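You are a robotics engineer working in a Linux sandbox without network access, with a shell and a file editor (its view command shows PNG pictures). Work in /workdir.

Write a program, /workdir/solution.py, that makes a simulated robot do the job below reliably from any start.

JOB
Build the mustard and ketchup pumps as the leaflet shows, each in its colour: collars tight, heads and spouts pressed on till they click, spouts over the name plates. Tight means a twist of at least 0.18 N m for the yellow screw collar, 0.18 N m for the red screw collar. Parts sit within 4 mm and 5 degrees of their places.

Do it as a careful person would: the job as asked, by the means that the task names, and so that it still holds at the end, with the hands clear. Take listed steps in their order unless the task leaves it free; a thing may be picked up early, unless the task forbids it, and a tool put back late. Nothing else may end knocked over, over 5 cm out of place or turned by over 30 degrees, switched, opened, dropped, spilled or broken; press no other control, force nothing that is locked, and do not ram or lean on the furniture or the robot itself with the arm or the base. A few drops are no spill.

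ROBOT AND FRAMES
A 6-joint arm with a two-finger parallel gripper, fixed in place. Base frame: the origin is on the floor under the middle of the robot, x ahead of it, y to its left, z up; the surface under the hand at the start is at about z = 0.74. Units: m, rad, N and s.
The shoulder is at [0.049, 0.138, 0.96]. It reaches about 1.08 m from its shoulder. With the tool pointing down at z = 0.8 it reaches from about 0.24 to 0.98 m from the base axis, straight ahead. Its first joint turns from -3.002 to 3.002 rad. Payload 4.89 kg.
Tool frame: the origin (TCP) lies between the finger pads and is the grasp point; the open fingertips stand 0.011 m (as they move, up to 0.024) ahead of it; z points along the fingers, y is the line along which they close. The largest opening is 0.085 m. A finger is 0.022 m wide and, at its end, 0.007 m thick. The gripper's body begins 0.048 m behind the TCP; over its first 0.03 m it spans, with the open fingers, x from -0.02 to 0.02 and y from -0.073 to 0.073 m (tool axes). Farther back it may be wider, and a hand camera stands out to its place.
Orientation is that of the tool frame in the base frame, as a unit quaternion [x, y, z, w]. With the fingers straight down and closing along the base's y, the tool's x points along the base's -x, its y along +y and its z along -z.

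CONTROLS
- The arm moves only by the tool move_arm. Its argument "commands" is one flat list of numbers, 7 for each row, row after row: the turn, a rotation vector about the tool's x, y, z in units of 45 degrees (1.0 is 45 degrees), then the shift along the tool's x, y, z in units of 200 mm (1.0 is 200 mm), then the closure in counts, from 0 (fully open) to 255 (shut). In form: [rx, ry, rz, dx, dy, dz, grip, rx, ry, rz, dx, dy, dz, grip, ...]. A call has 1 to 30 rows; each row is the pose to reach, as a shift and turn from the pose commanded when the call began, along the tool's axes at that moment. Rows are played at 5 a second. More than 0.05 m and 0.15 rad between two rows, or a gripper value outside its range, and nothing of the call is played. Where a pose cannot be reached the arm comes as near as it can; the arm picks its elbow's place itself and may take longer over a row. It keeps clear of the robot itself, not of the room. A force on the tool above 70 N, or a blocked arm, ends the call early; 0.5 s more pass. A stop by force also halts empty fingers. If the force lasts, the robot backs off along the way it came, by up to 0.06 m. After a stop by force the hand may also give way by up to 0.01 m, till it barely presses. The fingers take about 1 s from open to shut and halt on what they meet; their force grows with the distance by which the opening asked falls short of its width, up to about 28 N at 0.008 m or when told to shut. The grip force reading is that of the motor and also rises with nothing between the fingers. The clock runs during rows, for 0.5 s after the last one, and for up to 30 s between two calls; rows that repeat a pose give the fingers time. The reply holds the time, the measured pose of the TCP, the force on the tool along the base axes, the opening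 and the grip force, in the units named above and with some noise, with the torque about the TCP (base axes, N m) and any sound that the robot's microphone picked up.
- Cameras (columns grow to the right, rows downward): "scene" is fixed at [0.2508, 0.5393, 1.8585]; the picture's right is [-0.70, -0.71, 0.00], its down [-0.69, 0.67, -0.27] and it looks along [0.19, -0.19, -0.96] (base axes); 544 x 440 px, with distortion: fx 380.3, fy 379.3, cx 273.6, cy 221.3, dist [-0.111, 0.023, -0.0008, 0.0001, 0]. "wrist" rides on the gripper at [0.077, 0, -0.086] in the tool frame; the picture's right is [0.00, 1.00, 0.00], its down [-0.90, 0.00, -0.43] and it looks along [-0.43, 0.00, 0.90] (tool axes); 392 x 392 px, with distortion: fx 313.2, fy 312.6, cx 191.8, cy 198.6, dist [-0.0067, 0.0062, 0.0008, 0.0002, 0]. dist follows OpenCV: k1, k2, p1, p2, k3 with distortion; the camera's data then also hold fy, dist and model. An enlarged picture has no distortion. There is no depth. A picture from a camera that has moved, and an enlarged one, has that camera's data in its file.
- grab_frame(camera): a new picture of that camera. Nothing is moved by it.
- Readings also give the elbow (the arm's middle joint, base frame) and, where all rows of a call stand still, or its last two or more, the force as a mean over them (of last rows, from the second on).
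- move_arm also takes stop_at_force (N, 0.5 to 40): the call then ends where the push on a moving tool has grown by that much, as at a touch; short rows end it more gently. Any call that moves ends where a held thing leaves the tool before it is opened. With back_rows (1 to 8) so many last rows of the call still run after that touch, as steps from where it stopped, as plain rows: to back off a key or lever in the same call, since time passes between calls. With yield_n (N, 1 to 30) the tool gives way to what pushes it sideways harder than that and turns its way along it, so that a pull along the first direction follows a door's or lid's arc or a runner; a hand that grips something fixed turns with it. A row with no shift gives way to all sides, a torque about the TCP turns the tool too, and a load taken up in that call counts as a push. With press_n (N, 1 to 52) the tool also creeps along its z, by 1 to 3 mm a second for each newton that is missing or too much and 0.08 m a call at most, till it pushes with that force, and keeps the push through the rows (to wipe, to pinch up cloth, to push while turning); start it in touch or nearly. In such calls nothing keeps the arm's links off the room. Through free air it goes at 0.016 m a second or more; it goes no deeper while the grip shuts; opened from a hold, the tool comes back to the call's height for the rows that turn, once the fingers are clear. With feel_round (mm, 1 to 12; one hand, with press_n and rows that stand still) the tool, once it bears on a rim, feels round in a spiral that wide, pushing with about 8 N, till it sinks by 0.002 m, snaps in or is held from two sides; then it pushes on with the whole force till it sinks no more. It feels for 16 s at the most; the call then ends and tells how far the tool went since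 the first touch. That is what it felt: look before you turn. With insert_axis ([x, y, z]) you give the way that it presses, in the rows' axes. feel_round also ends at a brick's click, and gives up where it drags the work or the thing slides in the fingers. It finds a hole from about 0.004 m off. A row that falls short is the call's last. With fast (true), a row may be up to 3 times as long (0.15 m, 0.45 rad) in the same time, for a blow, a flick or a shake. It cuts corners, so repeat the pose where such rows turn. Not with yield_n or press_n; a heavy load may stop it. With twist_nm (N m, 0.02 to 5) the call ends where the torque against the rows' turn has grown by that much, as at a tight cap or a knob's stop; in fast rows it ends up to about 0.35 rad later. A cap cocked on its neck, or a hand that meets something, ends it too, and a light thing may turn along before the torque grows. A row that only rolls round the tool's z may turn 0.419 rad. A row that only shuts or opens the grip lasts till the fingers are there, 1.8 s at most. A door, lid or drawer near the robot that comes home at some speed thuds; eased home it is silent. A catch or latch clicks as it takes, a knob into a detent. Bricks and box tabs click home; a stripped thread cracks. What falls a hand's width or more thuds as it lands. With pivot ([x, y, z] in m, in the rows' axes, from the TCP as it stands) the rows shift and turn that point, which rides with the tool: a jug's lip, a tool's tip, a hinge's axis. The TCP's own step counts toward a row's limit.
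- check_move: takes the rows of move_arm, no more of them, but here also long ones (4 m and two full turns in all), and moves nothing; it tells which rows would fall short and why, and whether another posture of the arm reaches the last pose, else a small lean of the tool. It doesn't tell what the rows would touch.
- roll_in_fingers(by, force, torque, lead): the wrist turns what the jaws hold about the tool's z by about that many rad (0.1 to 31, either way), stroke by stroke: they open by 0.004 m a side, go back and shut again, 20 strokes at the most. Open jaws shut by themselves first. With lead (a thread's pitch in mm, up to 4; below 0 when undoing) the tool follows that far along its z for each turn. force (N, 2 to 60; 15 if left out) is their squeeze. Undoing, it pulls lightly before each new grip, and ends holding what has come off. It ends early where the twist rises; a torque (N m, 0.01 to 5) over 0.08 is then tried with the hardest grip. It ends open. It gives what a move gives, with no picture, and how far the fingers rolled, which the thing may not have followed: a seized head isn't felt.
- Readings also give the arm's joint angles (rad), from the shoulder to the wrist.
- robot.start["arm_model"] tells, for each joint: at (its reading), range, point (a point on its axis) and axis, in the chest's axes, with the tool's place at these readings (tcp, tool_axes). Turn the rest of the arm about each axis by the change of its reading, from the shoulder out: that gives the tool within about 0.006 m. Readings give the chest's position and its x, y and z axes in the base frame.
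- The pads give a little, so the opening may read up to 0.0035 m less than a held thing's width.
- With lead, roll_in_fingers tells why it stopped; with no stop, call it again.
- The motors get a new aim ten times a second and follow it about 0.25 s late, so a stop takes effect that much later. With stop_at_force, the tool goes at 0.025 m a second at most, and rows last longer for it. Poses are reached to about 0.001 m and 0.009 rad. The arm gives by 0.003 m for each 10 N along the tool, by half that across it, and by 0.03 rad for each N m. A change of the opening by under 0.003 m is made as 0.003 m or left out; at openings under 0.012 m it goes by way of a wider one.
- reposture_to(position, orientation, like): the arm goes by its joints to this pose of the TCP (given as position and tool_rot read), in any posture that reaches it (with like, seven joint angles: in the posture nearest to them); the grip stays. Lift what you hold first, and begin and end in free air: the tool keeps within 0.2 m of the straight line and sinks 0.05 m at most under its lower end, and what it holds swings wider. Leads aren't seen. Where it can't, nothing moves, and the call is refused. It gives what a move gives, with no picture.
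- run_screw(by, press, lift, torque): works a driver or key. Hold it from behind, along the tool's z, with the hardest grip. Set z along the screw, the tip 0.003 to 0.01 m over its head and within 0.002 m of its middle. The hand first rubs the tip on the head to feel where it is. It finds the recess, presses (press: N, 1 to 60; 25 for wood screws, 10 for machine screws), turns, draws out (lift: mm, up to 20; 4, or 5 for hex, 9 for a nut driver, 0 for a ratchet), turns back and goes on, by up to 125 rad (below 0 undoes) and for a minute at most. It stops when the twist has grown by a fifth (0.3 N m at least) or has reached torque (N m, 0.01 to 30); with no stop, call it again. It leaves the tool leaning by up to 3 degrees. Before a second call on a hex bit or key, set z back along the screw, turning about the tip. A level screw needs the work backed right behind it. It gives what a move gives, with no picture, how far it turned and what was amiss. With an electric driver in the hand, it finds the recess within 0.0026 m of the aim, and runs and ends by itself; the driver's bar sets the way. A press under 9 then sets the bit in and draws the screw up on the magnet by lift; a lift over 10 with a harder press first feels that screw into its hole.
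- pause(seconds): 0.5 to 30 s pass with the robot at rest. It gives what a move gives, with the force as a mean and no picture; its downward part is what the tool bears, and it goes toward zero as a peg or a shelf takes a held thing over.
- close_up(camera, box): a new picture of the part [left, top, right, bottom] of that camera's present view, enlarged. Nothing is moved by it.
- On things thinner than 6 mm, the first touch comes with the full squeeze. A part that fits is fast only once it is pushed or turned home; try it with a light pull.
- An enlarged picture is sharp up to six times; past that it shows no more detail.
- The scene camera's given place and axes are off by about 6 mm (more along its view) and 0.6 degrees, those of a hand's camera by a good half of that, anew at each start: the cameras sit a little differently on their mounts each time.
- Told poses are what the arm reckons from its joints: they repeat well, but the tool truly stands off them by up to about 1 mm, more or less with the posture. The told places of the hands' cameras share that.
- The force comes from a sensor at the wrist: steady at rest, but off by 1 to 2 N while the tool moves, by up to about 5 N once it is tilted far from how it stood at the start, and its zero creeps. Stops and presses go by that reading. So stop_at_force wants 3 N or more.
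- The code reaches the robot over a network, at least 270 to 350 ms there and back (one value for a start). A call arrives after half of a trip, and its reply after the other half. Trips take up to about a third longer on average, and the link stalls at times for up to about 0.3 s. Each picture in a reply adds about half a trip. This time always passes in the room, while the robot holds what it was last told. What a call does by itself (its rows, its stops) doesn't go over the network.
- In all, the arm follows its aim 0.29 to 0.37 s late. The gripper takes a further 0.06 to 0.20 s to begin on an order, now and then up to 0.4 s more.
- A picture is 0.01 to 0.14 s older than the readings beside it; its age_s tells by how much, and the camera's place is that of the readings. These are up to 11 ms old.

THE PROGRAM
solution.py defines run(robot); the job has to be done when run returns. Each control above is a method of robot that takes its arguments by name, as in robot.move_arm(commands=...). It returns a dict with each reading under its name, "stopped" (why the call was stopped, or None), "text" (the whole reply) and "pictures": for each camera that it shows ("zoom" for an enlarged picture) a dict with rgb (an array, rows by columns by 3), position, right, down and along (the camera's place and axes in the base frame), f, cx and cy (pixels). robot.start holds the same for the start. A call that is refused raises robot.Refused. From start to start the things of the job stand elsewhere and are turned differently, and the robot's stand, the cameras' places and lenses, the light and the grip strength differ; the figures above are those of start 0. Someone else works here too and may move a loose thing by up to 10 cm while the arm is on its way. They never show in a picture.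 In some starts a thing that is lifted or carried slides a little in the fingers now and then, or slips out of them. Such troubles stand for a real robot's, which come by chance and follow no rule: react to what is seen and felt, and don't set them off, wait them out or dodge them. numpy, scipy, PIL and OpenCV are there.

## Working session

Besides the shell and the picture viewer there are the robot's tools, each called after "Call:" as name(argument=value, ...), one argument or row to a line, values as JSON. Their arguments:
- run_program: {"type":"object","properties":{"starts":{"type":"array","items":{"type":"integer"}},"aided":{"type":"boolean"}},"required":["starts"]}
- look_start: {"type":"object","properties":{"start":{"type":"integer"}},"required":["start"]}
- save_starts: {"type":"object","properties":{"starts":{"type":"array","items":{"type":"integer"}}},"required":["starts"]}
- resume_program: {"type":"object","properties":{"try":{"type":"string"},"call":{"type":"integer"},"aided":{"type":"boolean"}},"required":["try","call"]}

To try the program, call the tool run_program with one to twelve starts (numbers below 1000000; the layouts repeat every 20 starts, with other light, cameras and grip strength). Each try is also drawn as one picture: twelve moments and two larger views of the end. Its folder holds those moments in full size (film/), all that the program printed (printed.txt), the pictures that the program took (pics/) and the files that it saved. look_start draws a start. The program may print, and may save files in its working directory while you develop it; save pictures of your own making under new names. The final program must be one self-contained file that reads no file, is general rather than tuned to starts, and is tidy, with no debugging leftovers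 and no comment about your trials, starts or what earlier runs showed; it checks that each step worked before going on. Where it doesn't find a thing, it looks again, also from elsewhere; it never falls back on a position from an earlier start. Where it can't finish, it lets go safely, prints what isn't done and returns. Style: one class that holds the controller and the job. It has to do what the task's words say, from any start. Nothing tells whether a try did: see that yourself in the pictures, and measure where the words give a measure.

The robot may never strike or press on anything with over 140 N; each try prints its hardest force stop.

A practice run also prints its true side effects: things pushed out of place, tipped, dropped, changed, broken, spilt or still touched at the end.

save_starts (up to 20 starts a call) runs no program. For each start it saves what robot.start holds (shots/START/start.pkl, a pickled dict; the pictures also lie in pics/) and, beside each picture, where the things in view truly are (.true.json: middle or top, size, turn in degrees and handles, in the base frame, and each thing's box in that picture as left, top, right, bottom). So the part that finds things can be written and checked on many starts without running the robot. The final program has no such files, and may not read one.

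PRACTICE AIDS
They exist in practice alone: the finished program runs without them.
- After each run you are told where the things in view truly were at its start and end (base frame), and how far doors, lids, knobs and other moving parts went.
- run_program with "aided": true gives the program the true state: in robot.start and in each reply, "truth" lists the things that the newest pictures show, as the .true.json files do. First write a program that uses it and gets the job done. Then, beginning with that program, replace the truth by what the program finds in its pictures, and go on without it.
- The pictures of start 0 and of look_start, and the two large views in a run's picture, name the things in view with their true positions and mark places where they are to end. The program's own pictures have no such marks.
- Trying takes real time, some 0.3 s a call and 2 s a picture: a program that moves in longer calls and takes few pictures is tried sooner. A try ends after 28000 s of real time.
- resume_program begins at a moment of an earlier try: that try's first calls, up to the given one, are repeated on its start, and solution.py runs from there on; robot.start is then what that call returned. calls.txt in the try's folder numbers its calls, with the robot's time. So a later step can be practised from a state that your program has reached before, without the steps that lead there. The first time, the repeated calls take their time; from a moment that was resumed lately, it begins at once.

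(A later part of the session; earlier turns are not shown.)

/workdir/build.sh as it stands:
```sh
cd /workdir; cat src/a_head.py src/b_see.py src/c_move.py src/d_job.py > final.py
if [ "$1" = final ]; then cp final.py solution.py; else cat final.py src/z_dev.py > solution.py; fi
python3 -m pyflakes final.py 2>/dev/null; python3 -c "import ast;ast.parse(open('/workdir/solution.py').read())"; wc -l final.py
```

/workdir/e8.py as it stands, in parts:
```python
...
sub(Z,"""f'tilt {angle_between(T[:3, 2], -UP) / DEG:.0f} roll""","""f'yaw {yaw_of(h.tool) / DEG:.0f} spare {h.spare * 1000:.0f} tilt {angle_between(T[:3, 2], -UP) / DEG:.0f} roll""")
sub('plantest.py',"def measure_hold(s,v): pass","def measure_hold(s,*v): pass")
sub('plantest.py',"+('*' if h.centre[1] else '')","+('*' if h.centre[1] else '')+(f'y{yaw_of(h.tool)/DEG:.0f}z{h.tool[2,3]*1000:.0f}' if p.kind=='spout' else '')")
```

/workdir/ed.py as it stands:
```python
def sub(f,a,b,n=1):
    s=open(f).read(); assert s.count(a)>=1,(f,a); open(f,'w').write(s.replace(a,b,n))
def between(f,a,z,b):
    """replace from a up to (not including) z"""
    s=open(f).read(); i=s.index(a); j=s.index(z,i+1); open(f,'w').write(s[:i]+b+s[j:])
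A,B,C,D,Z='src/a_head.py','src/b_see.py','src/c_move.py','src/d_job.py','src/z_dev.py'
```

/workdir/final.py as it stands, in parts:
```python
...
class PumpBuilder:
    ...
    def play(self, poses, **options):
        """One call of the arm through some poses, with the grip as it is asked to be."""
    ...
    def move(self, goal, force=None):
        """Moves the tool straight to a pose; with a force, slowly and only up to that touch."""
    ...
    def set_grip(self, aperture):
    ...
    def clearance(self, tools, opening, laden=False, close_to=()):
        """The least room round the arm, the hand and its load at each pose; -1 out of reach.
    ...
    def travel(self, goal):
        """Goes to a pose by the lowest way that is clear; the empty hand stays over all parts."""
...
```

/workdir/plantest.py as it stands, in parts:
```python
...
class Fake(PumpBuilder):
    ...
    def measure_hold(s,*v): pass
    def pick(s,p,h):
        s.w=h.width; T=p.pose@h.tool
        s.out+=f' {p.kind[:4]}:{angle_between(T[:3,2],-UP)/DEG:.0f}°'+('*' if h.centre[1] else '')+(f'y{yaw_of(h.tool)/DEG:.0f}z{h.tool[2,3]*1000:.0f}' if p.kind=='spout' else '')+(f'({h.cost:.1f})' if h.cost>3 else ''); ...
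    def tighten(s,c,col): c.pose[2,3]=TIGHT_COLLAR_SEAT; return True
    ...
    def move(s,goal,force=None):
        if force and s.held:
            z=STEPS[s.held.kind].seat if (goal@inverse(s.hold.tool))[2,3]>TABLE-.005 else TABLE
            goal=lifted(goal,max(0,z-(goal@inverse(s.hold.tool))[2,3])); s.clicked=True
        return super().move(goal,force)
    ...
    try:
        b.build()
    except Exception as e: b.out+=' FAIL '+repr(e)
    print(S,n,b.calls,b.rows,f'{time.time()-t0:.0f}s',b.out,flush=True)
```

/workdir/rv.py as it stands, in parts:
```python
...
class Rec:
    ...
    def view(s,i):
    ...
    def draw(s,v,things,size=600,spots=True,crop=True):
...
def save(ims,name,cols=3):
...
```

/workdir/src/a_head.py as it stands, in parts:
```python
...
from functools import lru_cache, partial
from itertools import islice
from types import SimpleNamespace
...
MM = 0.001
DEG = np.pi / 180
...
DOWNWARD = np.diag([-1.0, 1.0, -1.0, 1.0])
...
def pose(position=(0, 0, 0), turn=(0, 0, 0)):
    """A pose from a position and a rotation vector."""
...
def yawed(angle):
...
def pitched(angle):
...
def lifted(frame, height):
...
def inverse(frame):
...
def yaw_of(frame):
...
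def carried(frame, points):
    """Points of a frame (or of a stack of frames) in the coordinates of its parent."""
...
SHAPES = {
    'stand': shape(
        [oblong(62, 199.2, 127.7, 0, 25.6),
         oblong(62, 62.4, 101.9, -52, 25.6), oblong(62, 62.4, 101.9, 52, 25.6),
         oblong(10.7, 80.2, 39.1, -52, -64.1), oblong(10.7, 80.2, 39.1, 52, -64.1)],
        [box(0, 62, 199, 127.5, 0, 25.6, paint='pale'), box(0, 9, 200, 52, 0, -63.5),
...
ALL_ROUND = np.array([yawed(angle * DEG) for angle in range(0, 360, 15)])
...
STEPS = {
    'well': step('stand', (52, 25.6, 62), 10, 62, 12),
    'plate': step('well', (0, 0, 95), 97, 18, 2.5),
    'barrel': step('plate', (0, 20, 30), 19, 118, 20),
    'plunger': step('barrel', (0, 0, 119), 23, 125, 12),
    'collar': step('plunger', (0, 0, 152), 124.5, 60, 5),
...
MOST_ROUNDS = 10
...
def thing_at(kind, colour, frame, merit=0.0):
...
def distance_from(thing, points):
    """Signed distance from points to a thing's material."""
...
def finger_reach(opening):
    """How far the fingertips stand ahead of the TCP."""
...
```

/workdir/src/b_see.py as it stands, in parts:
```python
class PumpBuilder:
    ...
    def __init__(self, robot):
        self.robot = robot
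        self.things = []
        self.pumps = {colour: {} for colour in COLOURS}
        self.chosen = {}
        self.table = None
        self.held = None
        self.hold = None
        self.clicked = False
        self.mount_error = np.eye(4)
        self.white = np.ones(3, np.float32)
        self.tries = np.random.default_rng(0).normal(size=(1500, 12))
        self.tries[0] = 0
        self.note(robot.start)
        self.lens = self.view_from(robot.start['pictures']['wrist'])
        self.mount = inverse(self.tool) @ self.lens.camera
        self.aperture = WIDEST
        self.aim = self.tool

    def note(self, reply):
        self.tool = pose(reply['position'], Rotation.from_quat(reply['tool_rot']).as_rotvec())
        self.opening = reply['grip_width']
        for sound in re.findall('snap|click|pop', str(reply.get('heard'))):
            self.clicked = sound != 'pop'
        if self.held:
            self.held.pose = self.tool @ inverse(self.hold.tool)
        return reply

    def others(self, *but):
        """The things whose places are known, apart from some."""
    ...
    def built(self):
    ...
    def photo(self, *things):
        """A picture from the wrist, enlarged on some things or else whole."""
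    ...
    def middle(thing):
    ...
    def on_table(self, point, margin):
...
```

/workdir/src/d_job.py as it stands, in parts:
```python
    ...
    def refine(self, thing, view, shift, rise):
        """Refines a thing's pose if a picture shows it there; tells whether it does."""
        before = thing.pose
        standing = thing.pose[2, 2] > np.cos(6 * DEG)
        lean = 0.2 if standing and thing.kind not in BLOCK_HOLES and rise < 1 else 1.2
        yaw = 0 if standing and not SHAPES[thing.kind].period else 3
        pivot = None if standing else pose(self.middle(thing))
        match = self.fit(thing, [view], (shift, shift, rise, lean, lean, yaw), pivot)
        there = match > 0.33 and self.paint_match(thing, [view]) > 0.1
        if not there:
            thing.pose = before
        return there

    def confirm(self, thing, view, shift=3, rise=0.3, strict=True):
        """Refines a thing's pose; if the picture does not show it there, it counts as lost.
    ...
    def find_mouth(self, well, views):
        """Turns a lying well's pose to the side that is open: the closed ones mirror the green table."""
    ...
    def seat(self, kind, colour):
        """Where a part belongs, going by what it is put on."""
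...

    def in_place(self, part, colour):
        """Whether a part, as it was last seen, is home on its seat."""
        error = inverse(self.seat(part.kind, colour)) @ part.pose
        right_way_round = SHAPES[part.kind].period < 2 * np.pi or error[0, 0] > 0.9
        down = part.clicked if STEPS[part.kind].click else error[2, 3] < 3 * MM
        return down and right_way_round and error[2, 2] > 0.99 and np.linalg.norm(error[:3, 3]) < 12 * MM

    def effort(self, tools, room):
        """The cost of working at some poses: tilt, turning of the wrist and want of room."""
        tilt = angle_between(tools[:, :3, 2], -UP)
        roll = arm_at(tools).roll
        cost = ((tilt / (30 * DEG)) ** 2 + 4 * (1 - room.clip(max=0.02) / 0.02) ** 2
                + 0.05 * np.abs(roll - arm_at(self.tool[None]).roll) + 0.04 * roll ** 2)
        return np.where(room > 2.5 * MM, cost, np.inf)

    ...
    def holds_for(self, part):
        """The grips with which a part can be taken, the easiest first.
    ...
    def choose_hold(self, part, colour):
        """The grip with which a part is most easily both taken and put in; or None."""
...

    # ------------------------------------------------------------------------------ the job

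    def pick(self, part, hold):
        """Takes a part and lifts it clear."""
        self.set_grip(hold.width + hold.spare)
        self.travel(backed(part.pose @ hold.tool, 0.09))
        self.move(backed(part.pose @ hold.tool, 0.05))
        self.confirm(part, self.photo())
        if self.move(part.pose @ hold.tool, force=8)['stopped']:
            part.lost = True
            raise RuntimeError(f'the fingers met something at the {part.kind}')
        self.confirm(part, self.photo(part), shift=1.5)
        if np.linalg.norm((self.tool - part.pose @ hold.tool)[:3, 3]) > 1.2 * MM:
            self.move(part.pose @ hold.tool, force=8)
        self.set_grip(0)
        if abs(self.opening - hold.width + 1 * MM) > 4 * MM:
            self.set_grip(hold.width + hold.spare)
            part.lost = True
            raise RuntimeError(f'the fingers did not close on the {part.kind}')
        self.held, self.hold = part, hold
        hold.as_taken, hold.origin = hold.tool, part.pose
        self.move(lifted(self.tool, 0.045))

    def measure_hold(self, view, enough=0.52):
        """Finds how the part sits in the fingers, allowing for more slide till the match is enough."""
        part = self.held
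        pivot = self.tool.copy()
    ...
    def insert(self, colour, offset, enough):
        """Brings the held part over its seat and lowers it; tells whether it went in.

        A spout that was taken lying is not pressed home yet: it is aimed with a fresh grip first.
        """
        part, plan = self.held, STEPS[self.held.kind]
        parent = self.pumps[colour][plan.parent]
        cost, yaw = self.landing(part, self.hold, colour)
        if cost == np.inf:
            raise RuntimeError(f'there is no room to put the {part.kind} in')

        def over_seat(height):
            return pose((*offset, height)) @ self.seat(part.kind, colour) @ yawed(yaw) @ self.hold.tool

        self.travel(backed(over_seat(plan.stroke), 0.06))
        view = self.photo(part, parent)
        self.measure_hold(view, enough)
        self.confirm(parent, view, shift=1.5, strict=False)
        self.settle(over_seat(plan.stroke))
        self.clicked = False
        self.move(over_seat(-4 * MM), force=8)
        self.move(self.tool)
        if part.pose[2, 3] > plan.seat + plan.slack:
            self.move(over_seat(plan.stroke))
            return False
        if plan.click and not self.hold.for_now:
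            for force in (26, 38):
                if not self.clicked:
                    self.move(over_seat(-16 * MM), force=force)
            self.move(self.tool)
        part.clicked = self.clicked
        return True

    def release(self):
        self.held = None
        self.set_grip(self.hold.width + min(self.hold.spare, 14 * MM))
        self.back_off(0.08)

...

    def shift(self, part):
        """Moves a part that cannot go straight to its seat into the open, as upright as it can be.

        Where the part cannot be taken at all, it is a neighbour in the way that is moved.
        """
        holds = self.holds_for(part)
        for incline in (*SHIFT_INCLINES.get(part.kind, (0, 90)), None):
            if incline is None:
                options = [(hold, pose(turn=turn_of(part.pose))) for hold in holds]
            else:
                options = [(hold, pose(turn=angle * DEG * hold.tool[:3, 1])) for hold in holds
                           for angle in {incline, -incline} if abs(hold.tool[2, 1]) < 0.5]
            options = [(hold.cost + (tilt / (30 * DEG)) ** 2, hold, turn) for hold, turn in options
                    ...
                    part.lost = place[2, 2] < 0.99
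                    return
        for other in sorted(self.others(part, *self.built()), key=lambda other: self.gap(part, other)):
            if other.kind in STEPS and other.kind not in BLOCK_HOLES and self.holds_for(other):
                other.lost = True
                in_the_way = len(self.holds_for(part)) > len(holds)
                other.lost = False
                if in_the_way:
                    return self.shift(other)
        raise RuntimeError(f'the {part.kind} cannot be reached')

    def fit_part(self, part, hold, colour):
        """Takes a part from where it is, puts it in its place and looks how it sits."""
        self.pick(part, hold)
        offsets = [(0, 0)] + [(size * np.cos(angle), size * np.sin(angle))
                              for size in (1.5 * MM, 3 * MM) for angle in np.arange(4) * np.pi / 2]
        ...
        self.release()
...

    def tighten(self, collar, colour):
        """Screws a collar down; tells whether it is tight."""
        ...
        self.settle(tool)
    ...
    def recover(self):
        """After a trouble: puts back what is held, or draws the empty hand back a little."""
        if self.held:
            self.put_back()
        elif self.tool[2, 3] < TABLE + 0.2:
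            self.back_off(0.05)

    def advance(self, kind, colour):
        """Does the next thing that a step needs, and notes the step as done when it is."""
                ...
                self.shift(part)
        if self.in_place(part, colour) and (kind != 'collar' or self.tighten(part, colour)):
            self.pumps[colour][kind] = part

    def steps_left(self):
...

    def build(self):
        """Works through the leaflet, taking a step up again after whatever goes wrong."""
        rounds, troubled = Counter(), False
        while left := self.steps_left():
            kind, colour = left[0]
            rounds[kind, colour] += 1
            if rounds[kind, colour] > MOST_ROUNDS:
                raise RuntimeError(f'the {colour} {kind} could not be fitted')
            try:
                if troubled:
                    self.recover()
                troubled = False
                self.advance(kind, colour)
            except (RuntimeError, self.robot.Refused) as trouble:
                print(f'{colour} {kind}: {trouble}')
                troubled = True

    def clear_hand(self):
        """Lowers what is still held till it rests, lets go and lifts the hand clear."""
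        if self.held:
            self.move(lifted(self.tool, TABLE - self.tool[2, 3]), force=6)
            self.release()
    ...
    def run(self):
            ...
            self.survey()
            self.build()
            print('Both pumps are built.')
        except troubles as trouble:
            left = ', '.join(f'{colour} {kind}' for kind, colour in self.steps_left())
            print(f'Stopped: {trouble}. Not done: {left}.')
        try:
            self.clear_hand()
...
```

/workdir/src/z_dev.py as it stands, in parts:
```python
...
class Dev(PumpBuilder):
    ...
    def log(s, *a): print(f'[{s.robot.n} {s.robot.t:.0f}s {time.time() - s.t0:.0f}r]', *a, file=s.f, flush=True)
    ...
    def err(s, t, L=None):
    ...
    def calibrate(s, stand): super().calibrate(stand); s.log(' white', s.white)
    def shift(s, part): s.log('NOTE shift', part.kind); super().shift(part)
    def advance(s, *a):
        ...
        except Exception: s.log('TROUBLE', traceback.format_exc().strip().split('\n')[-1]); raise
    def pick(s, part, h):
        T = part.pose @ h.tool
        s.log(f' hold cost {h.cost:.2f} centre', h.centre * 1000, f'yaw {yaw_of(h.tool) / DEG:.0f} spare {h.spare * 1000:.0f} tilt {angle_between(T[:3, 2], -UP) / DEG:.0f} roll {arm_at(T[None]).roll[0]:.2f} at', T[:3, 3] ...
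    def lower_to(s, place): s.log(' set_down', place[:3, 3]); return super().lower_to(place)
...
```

```bash
cd /workdir && awk '/^\[152 /{p=1} /^\[243 /{p=0} p' runs/029_start9/log.txt | cut -c1-220 | head -50
```

```text
[152 368s 653r]  weigh 6 well v40 251.67/0.61 at [501, 343, 767] inc 90; 210.12/0.53 at [501, 344, 767] inc 90; 191.04/0.55 at [500, 344, 767] inc 89; 52.25/0.28 at [493, 342, 794] inc 60 truth_err [-0.48  1.09 -1.22] ya
[152 368s 653r]   fit well v40 m=0.41 paint=0.85  d [-0.17 -0.23 -0.  ] [-0.  -0.  -0.1] truth_err [-0.65  0.86  0.08] yaw -60.8 tilt 90.0/90 
[152 368s 653r] NOTE search_at well [0.5  0.34 0.77] True 0.36/0.00 at [501, 343, 767] inc 90 truth_err [-0.48  1.09 -1.22] yaw -59.9 tilt 89.5/90
[152 368s 654r]  hold cost 11.19 centre [ 0.   46.75 84.  ] yaw 180 spare 20 tilt 60 roll 1.86 at [0.532, 0.283, 0.774]
[159 388s 673r]   fit well v43 m=0.53 paint=0.90  d [0.87 1.06 0.13] [ 0.68 -0.4   0.28] truth_err [ 0.39  2.15 -1.09] yaw 65.6 tilt 90.3/90 
[162 393s 680r]   fit well v44 m=0.51 paint=0.89  d [ 0.05 -0.44  0.02] [ 0.64 -0.58  0.  ] truth_err [ 0.45  1.71 -1.07] yaw 13.2 tilt 91.1/90 
[168 403s 698r]   fit well v45 m=0.56 paint=0.83 hand d [-0.47  0.03 -0.46] [ 0.04 -0.26 -0.04] truth_err [-0.41 -2.62 -1.43] yaw 0.3 tilt 0.2/1 
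[168 403s 699r]   fit stand v45 m=0.80 paint=0.45  d [-0.04  0.67 -0.01] [-0.02 -0.04 -0.04] truth_err [-0.67  1.17 -0.01] yaw -0.1 tilt 0.0/0 
[171 409s 707r]    reply move_arm stopped: stopped in row 5: the force on the tool changed by as much a heard: None F [-0.8, 0.7, -1.1] p [0.8351, 0.2008, 0.8974] w 0.0027 
[173 411s 712r]  insert False [0 0] dz 61.9 w 2.7
[176 414s 717r]   fit well v46 m=0.61 paint=0.85 hand d [-0.57  0.12 -0.61] [ 0.12 -0.61 -0.19] truth_err [ 0.07 -2.67 -1.08] yaw -0.1 tilt 0.4/1 
[176 414s 718r]   fit stand v46 m=0.73 paint=0.44  d [ 0.27 -0.06  0.01] [ 0.02 -0.04  0.09] truth_err [-0.42  1.09 -0.01] yaw -0.0 tilt 0.1/0 
[180 421s 729r]    reply move_arm stopped: stopped in row 5: the force on the tool changed by as much a heard: None F [-0.7, 0.9, -1.1] p [0.8346, 0.2009, 0.897] w 0.0027 
[182 424s 733r]  insert False [0 0] dz 61.5 w 2.7
[185 427s 739r]   fit well v47 m=0.54 paint=0.87 hand d [-0.52 -0.08 -0.52] [ 0.02 -0.38 -0.33] truth_err [-0.62 -2.89 -1.08] yaw -0.0 tilt 0.3/0 
[185 427s 740r]   fit stand v47 m=0.70 paint=0.42  d [-0.43  0.11  0.01] [ 0.04 -0.05 -0.04] truth_err [-0.87  1.18 -0.  ] yaw -0.1 tilt 0.1/0 
[189 434s 747r]    reply move_arm stopped: stopped in row 5: the force on the tool changed by as much a heard: None F [-1.4, 0.8, -0.8] p [0.8361, 0.2008, 0.8972] w 0.0027 
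[191 436s 750r]  insert False [1.5 0. ] dz 60.8 w 2.7
[194 439s 755r]   fit well v48 m=0.60 paint=0.87 hand d [-0.52  0.05 -0.52] [ 0.06 -0.45 -0.2 ] truth_err [-0.25 -3.48 -0.78] yaw -0.1 tilt 0.2/0 
[194 439s 756r]   fit stand v48 m=0.75 paint=0.46  d [0.44 0.05 0.  ] [ 0.04 -0.02  0.07] truth_err [-0.44  1.21 -0.  ] yaw -0.0 tilt 0.2/0 
[196 444s 764r]    reply move_arm stopped: stopped in row 5: the force on the tool changed by as much a heard: None F [-1.1, 1.1, -1.1] p [0.8371, 0.2013, 0.8973] w 0.0027 
[198 446s 768r]  insert False [1.5 0. ] dz 61.3 w 2.7
[201 449s 776r]   fit well v49 m=0.55 paint=0.86 hand d [-0.52  0.02 -0.53] [ 0.07 -0.36 -0.32] truth_err [-0.64 -2.53 -1.34] yaw -0.1 tilt 0.2/0 
[201 449s 776r]   fit stand v49 m=0.76 paint=0.41  d [-0.02 -0.03  0.01] [ 0.02 -0.02  0.02] truth_err [-0.48  1.17  0.01] yaw 0.0 tilt 0.2/0 
[203 454s 784r]    reply move_arm stopped: stopped in row 5: the force on the tool changed by as much a heard: None F [-0.7, 1.3, -0.9] p [0.8352, 0.202, 0.8972] w 0.0027 
[205 456s 789r]  insert False [0.  1.5] dz 61.2 w 2.7
[208 459s 795r]   fit well v50 m=0.55 paint=0.88 hand d [-0.4   0.07 -0.43] [ 0.09 -0.44 -0.28] truth_err [-0.18 -2.92 -1.37] yaw -0.1 tilt 0.2/0 
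[208 459s 796r]   fit stand v50 m=0.76 paint=0.40  d [ 0.11  0.12 -0.01] [ 0.02 -0.03 -0.01] truth_err [-0.38  1.28 -0.01] yaw -0.0 tilt 0.2/0 
[212 466s 807r]    reply move_arm stopped: stopped in row 5: the force on the tool changed by as much a heard: None F [-0.8, 0.9, -0.8] p [0.8346, 0.2018, 0.8971] w 0.0027 
[214 468s 812r]  insert False [0.  1.5] dz 60.9 w 2.7
[217 471s 818r]   fit well v51 m=0.56 paint=0.84 hand d [-0.55  0.01 -0.57] [ 0.06 -0.41 -0.31] truth_err [-0.23 -3.12 -0.4 ] yaw -0.1 tilt 0.5/0 
[217 471s 819r]   fit stand v51 m=0.81 paint=0.49  d [ 0.02 -0.09  0.01] [ 0.03 -0.03  0.06] truth_err [-0.38  1.17 -0.  ] yaw 0.1 tilt 0.3/0 
[221 478s 831r]    reply move_arm stopped: stopped in row 5: the force on the tool changed by as much a heard: None F [-0.2, 1.0, -0.7] p [0.8337, 0.2004, 0.897] w 0.0027 
[223 480s 836r]  insert False [-1.5  0. ] dz 62.1 w 2.7
[226 483s 842r]   fit well v52 m=0.57 paint=0.86 hand d [-0.54 -0.09 -0.54] [ 0.04 -0.34 -0.75] truth_err [ 0.29 -3.07 -1.16] yaw 0.5 tilt 0.0/0 
[226 483s 843r]   fit stand v52 m=0.77 paint=0.46  d [-0.36 -0.04  0.05] [-0.01 -0.03 -0.04] truth_err [-0.75  1.14  0.05] yaw 0.0 tilt 0.3/0 
[229 489s 854r]    reply move_arm stopped: stopped in row 5: the force on the tool changed by as much a heard: None F [-0.8, 0.8, -1.3] p [0.8333, 0.2009, 0.897] w 0.0027 
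[231 491s 858r]  insert False [-1.5  0. ] dz 62.0 w 2.7
[234 494s 865r]   fit well v53 m=0.55 paint=0.88 hand d [-0.44 -0.05 -0.44] [ 0.03 -0.31 -0.36] truth_err [-0.03 -3.03 -0.74] yaw 0.6 tilt 0.1/0 
[234 494s 865r]   fit stand v53 m=0.81 paint=0.49  d [ 0.09 -0.1  -0.01] [ 0.01 -0.02 -0.01] truth_err [-0.66  1.03  0.04] yaw 0.0 tilt 0.3/0 
[238 503s 880r]    reply move_arm stopped: stopped in row 14: the force on the tool changed by as much  heard: None F [0.3, -1.2, -0.2] p [0.8349, 0.1978, 0.8455] w 0.0027 
[239 504s 882r]  insert True [-0.  -1.5] dz -0.8 w 2.7
```

```bash
cd /workdir && cat > e2.py <<'E'
from ed import *
sub(B,"""        self.hold = None
        self.clicked = False
""","""        self.hold = None
        self.last_taken = None
""")
sub(B,"""            self.clicked = sound != 'pop'
""","""            if self.last_taken:
                self.last_taken.clicked = sound != 'pop'
""")
between(D,"    def in_place(self","    def effort(",'''    def in_place(self, part, colour):
        """Whether a part, as it was last seen, is on its seat; it may still have to be fastened."""
        plan = STEPS[part.kind]
        error = inverse(self.seat(part.kind, colour)) @ part.pose
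        right_way_round = SHAPES[part.kind].period < 2 * np.pi or error[0, 0] > 0.5
        down = error[2, 3] < (plan.slack if plan.click else 3 * MM)
        return down and right_way_round and error[2, 2] > 0.99 and np.linalg.norm(error[:3, 3]) < 12 * MM

''')
sub(D,'''    # ------------------------------------------------------------------------------ the job

    def pick(self, part, hold):
        """Takes a part and lifts it clear."""
''','''    def drag_path(self, part, opening):
        """Tool poses with which fingertips on a part's top draw it to where it can be taken."""
        points = carried(part.pose, SHAPES[part.kind].skin)
        off_centre = np.linalg.norm((points - points.mean(axis=0))[:, :2], axis=1)
        top = pose(points[np.argmax(points[:, 2] - 0.3 * off_centre)])
        options = []
        for way, length, turn in product(ALL_ROUND[::2, :3, 0], (0.06, 0.12), (0, -70, 70) if opening else (0,)):
            moves = np.array([pose(share * length * way) @ top @ yawed(share * turn * DEG) @ inverse(top)
                              for share in np.linspace(0, 1, 25)])
            moved = thing_at(part.kind, part.colour, moves[-1] @ part.pose)
            room = np.min([distance_from(other, carried(moves[::3], points)).min(axis=1)
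                           for other in self.others()], axis=0)
            if room.min() > min(room[0], 5 * MM) - 2 * MM and self.on_table(self.middle(moved), 0.06):
                ease = min((hold.cost for hold in self.holds_for(moved)), default=30)
                options.append((ease - 20 * min(room[-1], 0.1) + 10 * length, moves))
        tips = [(tilt * DEG, x * MM) for tilt in (0, -20, 20, -40, 40) for x in (0, -7, 7)]
        tools = np.concatenate([top @ ALL_ROUND[::2] @ DOWNWARD @ pitched(tilt) @ pose((x, 0, -finger_reach(opening)))
                                for tilt, x in tips])
        for _, moves in sorted(options, key=lambda option: option[0]):
            cost = np.max([self.effort(frames, self.clearance(frames, opening, close_to=self.others()))
                           for frames in (lifted(tools, 0.04), *(moves[::6, None] @ tools))], axis=0)
            if cost.min() < np.inf:
                return moves @ tools[cost.argmin()]
        raise RuntimeError(f'the {part.kind} cannot be reached')

    # ------------------------------------------------------------------------------ the job

    def take(self, part, hold):
        """Closes the fingers on a part."""
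        self.last_taken = part
''')
sub(D,'''        hold.as_taken, hold.origin = hold.tool, part.pose
        self.move(lifted(self.tool, 0.045))
''','''        hold.as_taken, hold.origin = hold.tool, part.pose

    def pick(self, part, hold):
        self.take(part, hold)
        self.move(lifted(self.tool, 0.045))
''')
sub(D,'''        """Brings the held part over its seat and lowers it; tells whether it went in.

        A spout that was taken lying is not pressed home yet: it is aimed with a fresh grip first.
        """
''','''        """Brings the held part over its seat and lowers it; tells whether it went in."""
''')
between(D,"        self.clicked = False\n        self.move(over_seat(-4","    def release(",'''        self.move(over_seat(-4 * MM), force=8)
        self.move(self.tool)
        if part.pose[2, 3] > plan.seat + plan.slack and not part.clicked:
            self.move(over_seat(plan.stroke))
            return False
        return True

    def press(self):
        """Pushes the held part down on its seat till it clicks."""
        part = self.held
        tool = lifted(self.tool, STEPS[part.kind].seat - 16 * MM - part.pose[2, 3])
        for force in (26, 38):
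            if not part.clicked:
                self.move(tool, force=force)
        self.move(self.tool)

''')
sub(D,'''    def shift(self, part):
''','''    def drag(self, part):
        """Draws a part that cannot be taken into the open, with the fingertips pressed on its top."""
        opening = 60 * MM if part.kind == 'well' else 0
        part.lost = True
        path = self.drag_path(part, opening)
        part.lost = False
        self.set_grip(opening)
        self.travel(lifted(path[0], 0.04))
        part.lost = True
        if self.move(lifted(path[0], -8 * MM), force=4)['stopped']:
            path = lifted(path, self.tool[2, 3] - path[0, 2, 3])
            self.play(np.concatenate([path[:1]] * 4 + [path]), press_n=12,
                      insert_axis=(-self.tool[2, :3]).tolist())
            self.aim = self.tool
        self.move(lifted(self.tool, 0.04), force=20)

    def shift(self, part):
''')
sub(D,"""        Where the part cannot be taken at all, it is a neighbour in the way that is moved.
""","""        Where the part cannot be taken at all, a neighbour in the way is moved, or it is dragged out.
""")
sub(D,"""                    return self.shift(other)
        raise RuntimeError(f'the {part.kind} cannot be reached')
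""","""                    self.shift(other)
                    return
        self.drag(part)
""")
between(D,"    def fit_part(self","    def tighten(",'''    def leave(self, part):
        """Lets go of a part on its seat and looks how it sits."""
        self.release()
        if not STEPS[part.kind].click:
            part.pose[2, 3] = min(part.pose[2, 3], STEPS[part.kind].seat + 1 * MM)
        self.confirm(part, self.photo(part), shift=0.8, rise=2.5)

    def fit_part(self, part, hold, colour):
        """Takes a part from where it is and puts it on its seat; a head is pressed on at once."""
        self.pick(part, hold)
        offsets = [(0, 0)] + [(size * np.cos(angle), size * np.sin(angle))
                              for size in (1.5 * MM, 3 * MM) for angle in np.arange(4) * np.pi / 2]
        if not any(self.insert(colour, offset, enough) for offset in offsets for enough in (0.52, 0.36)):
            raise RuntimeError(f'the {part.kind} did not go in')
        if part.kind == 'head':
            self.press()
        self.leave(part)

    def press_home(self, part, colour):
        """Presses a part on till it clicks, a spout aimed over its name plate; tells whether it is so."""
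        def is_home():
            error = inverse(self.seat(part.kind, colour)) @ part.pose
            return part.clicked and (part.kind == 'head' or abs(yaw_of(error)) < 3 * DEG)

        if not is_home():
            if not (hold := self.choose_hold(part, colour)):
                raise RuntimeError(f'there is no room to press the {part.kind} on')
            self.take(part, hold)
            yaw = yaw_of(part.pose if part.kind == 'head' else self.seat(part.kind, colour))
            socket = pose((0, 0, 19 * MM))
            self.move(pose((part.pose @ socket)[:3, 3], (0, 0, yaw)) @ inverse(socket) @ hold.tool)
            self.press()
            self.leave(part)
        return is_home()

''')
sub(D,'''        """After a trouble: puts back what is held, or draws the empty hand back a little."""
        if self.held:
''','''        """After a trouble: puts back what is held, or draws the empty hand back a little."""
        if self.held and self.held.clicked:
            self.release()
        elif self.held:
''')
sub(D,'''        if self.in_place(part, colour) and (kind != 'collar' or self.tighten(part, colour)):
            self.pumps[colour][kind] = part
''','''        fasten = {'collar': self.tighten, 'head': self.press_home, 'spout': self.press_home}.get(kind)
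        if self.in_place(part, colour) and (not fasten or fasten(part, colour)):
            self.pumps[colour][kind] = part
''')
sub(D,'''        yaw = 0 if standing and not SHAPES[thing.kind].period else 3
''','''        yaw = 0 if standing and not SHAPES[thing.kind].period else 5 if rise > 1 else 3
''')
between(D,"    def build(self):","    def clear_hand(",'''    def build(self):
        """Works through the leaflet, taking a step up again after whatever goes wrong.

        A pump with a step that keeps failing is given up; the other one is still finished.
        """
        rounds, given_up, troubled = Counter(), set(), False
        while left := [(kind, colour) for kind, colour in self.steps_left() if colour not in given_up]:
            kind, colour = left[0]
            try:
                if troubled:
                    self.recover()
                troubled = False
                self.advance(kind, colour)
            except (RuntimeError, self.robot.Refused) as trouble:
                print(f'{colour} {kind}: {trouble}')
                troubled = True
            rounds[kind, colour] += 1
            if rounds[kind, colour] >= MOST_ROUNDS and kind not in self.pumps[colour]:
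                given_up.add(colour)

''')
sub(D,'''            self.build()
            print('Both pumps are built.')
        except troubles as trouble:
            left = ', '.join(f'{colour} {kind}' for kind, colour in self.steps_left())
            print(f'Stopped: {trouble}. Not done: {left}.')
''','''            self.build()
        except troubles as trouble:
            print(f'Stopped: {trouble}.')
        left = ', '.join(f'{colour} {kind}' for kind, colour in self.steps_left())
        print(f'Not done: {left}.' if left else 'Both pumps are built.')
''')
sub(A,"from itertools import islice","from itertools import islice, product")
sub(Z,"def pick(s, part, h):","def take(s, part, h):")
sub(Z,"super().pick(part, h)","super().take(part, h)")
sub(Z,"    def shift(s, part):","""    def drag(s, part): s.log('NOTE drag', part.kind); super().drag(part)
    def leave(s, part):
        super().leave(part)
        if part.kind == 'spout':
            c = part.colour; s.log('NOTE spout clicked', part.clicked, 'yaw vs seat/stand/plate', [round(yaw_of(inverse(T) @ part.pose) / DEG, 1) for T in (s.seat('spout', c), s.pumps[c]['stand'].pose, s.pumps[c]['plate'].pose)], s.err(part))
    def shift(s, part):""")
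E
python3 e2.py; sh build.sh; cat > t45.py <<'E'
exec(open('rv.py').read())
import time
for run,kind in (('028_start45','well'),('028_start44','spout')):
    R=Rec(run); r=[r for r in R.R['rec'] if r.get('search') is not None and r['kind']==kind][-1]
    b=R.b; b.mount_error=r['mount']; b.table=r['table']; b.things=[thing_at(k,c,T) for k,c,T in r['things']]
    part=thing_at(kind,r['colour'],r['after']); views=[R.view(i) for i in r['views']]
    if kind=='well': b.find_mouth(part,views)
    b.things.append(part); t0=time.time(); print(run,b.middle(part),part.pose[:3,:3],len(b.holds_for(part)),time.time()-t0)
    save([R.draw(v,[part],size=500,spots=False,crop=False) for v in views],kind)
    part.lost=True; t0=time.time()
    try:
        p=b.drag_path(part,.06 if kind=='well' else 0); print(p[0],p[-1],time.time()-t0)
    except RuntimeError as e: print(e,time.time()-t0)
E
python3 t45.py
```

```text
1511 final.py
028_start45 [0.74 0.22 0.77] [[ 0.   -0.14  0.99]
 [-0.    0.99  0.14]
 [-1.   -0.    0.  ]] 0 0.8374316692352295
[[-1.    0.    0.    0.75]
 [ 0.    1.    0.    0.22]
 [ 0.    0.   -1.    0.82]
 [ 0.    0.    0.    1.  ]] [[-0.34 -0.94  0.    0.69]
 [-0.94  0.34  0.    0.23]
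 [ 0.    0.   -1.    0.82]
 [ 0.    0.    0.    1.  ]] 24.42633843421936
028_start44 [0.74 0.51 0.75] [[-0.03  0.31 -0.95]
 [-0.1   0.95  0.31]
 [ 0.99  0.11 -0.  ]] 0 0.8520185947418213
[[-0.   -1.    0.    0.74]
 [-1.    0.    0.    0.54]
 [ 0.    0.   -1.    0.78]
 [ 0.    0.    0.    1.  ]] [[-0.   -1.    0.    0.68]
 [-1.    0.    0.    0.64]
 [ 0.    0.   -1.    0.78]
 [ 0.    0.    0.    1.  ]] 7.650999069213867
```

View /workdir/v/spout.png

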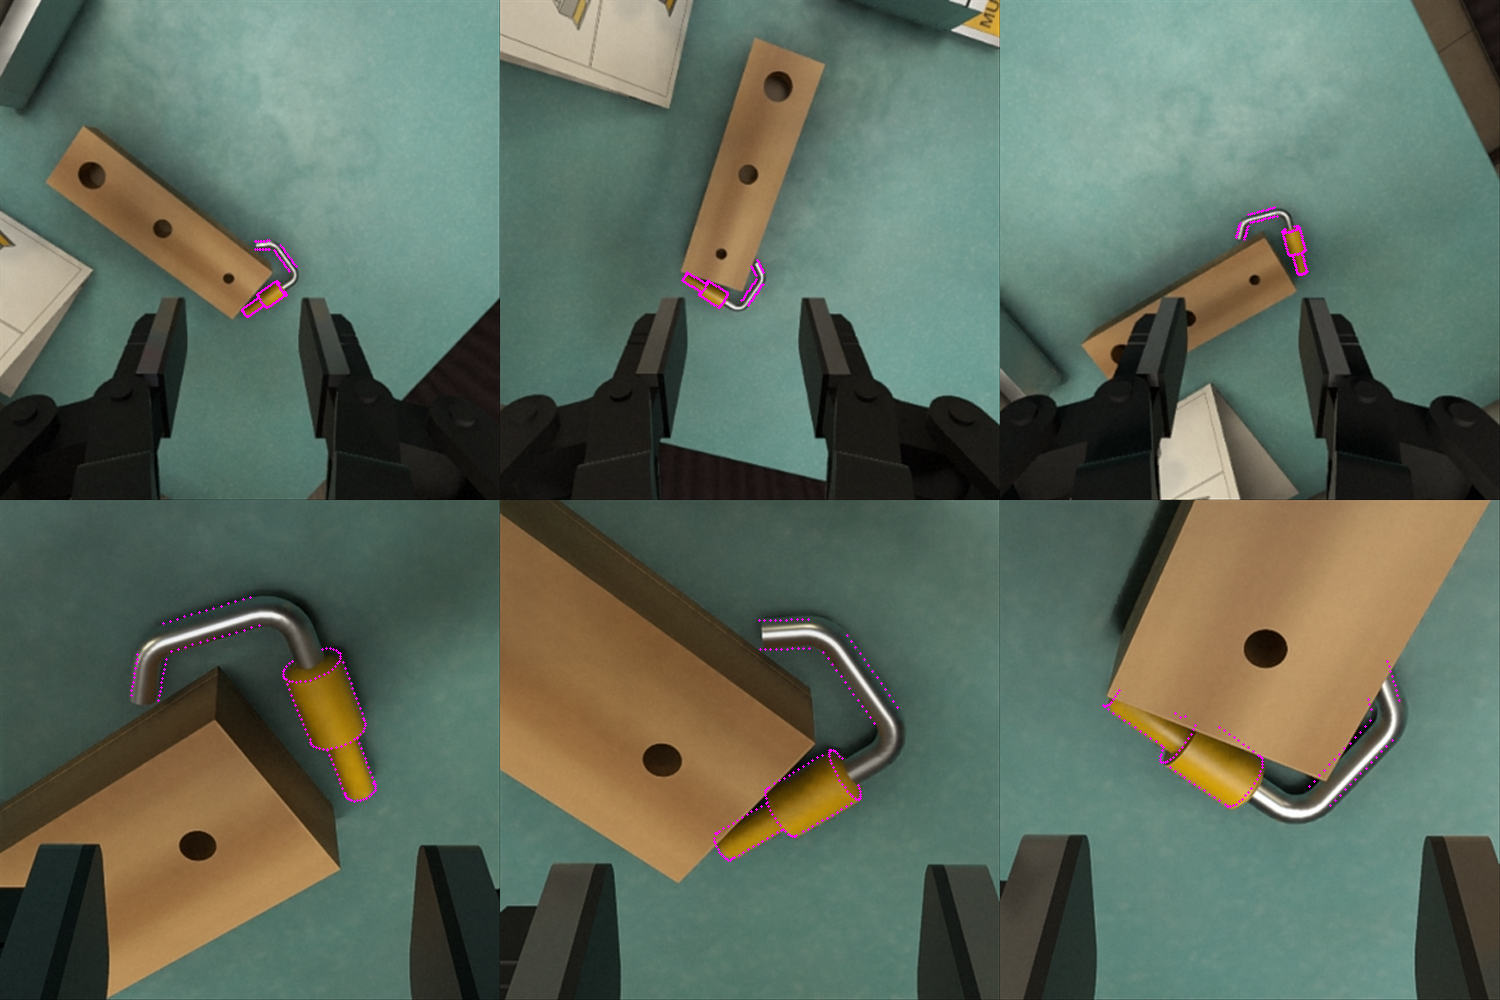

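```bash
cd /workdir && python3 - <<'E'
from ed import *
sub('plantest.py',"s.clicked=True","s.held.clicked=force>20")
sub('plantest.py',"def pick(s,p,h):","def take(s,p,h):")
sub('plantest.py',"super().pick(p,h)","super().take(p,h)")
sub('plantest.py',"        b.build()\n","        b.build(); b.out+=f' left {b.steps_left()}'\n")
E
(python3 plantest.py 2 7 > p1.txt 2>&1 &  python3 plantest.py 11 16 > p2.txt 2>&1; wait); cat p1.txt p2.txt | cut -c1-600
```

```text
2 12 239 1126 110s  well:0° well:10° plat:0° plat:0° barr:0° barr:0° plun:0° plun:0° coll:5° coll:0° head:0° head:0° spou:5°y90z57 spou:0°y90z59 spou:5°y90z57 spou:0°y90z59 left []
7 12 226 1034 84s  well:0° well:0° plat:0° plat:0°*(3.5) barr:5° barr:0° plun:10° plun:5° coll:0° coll:0° head:0° head:15° spou:15°y-75z57 spou:0°y-75z57 spou:5°y105z57 spou:0°y105z57 left []
11 12 235 1004 93s  well:0° well:0° plat:0° plat:0° barr:0° barr:0° plun:0° plun:0° coll:30° coll:0° head:0° head:0° spou:5°y-105z57 spou:0°y-105z57 spou:5°y105z57 spou:0°y105z57 left []
16 12 229 1061 100s  well:0° well:0° plat:0° plat:0° barr:15° barr:0° plun:0° plun:0° coll:0° coll:0° head:0° head:0° spou:5°y90z57 spou:0°y90z59 spou:5°y90z57 spou:0°y90z59 left []
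```

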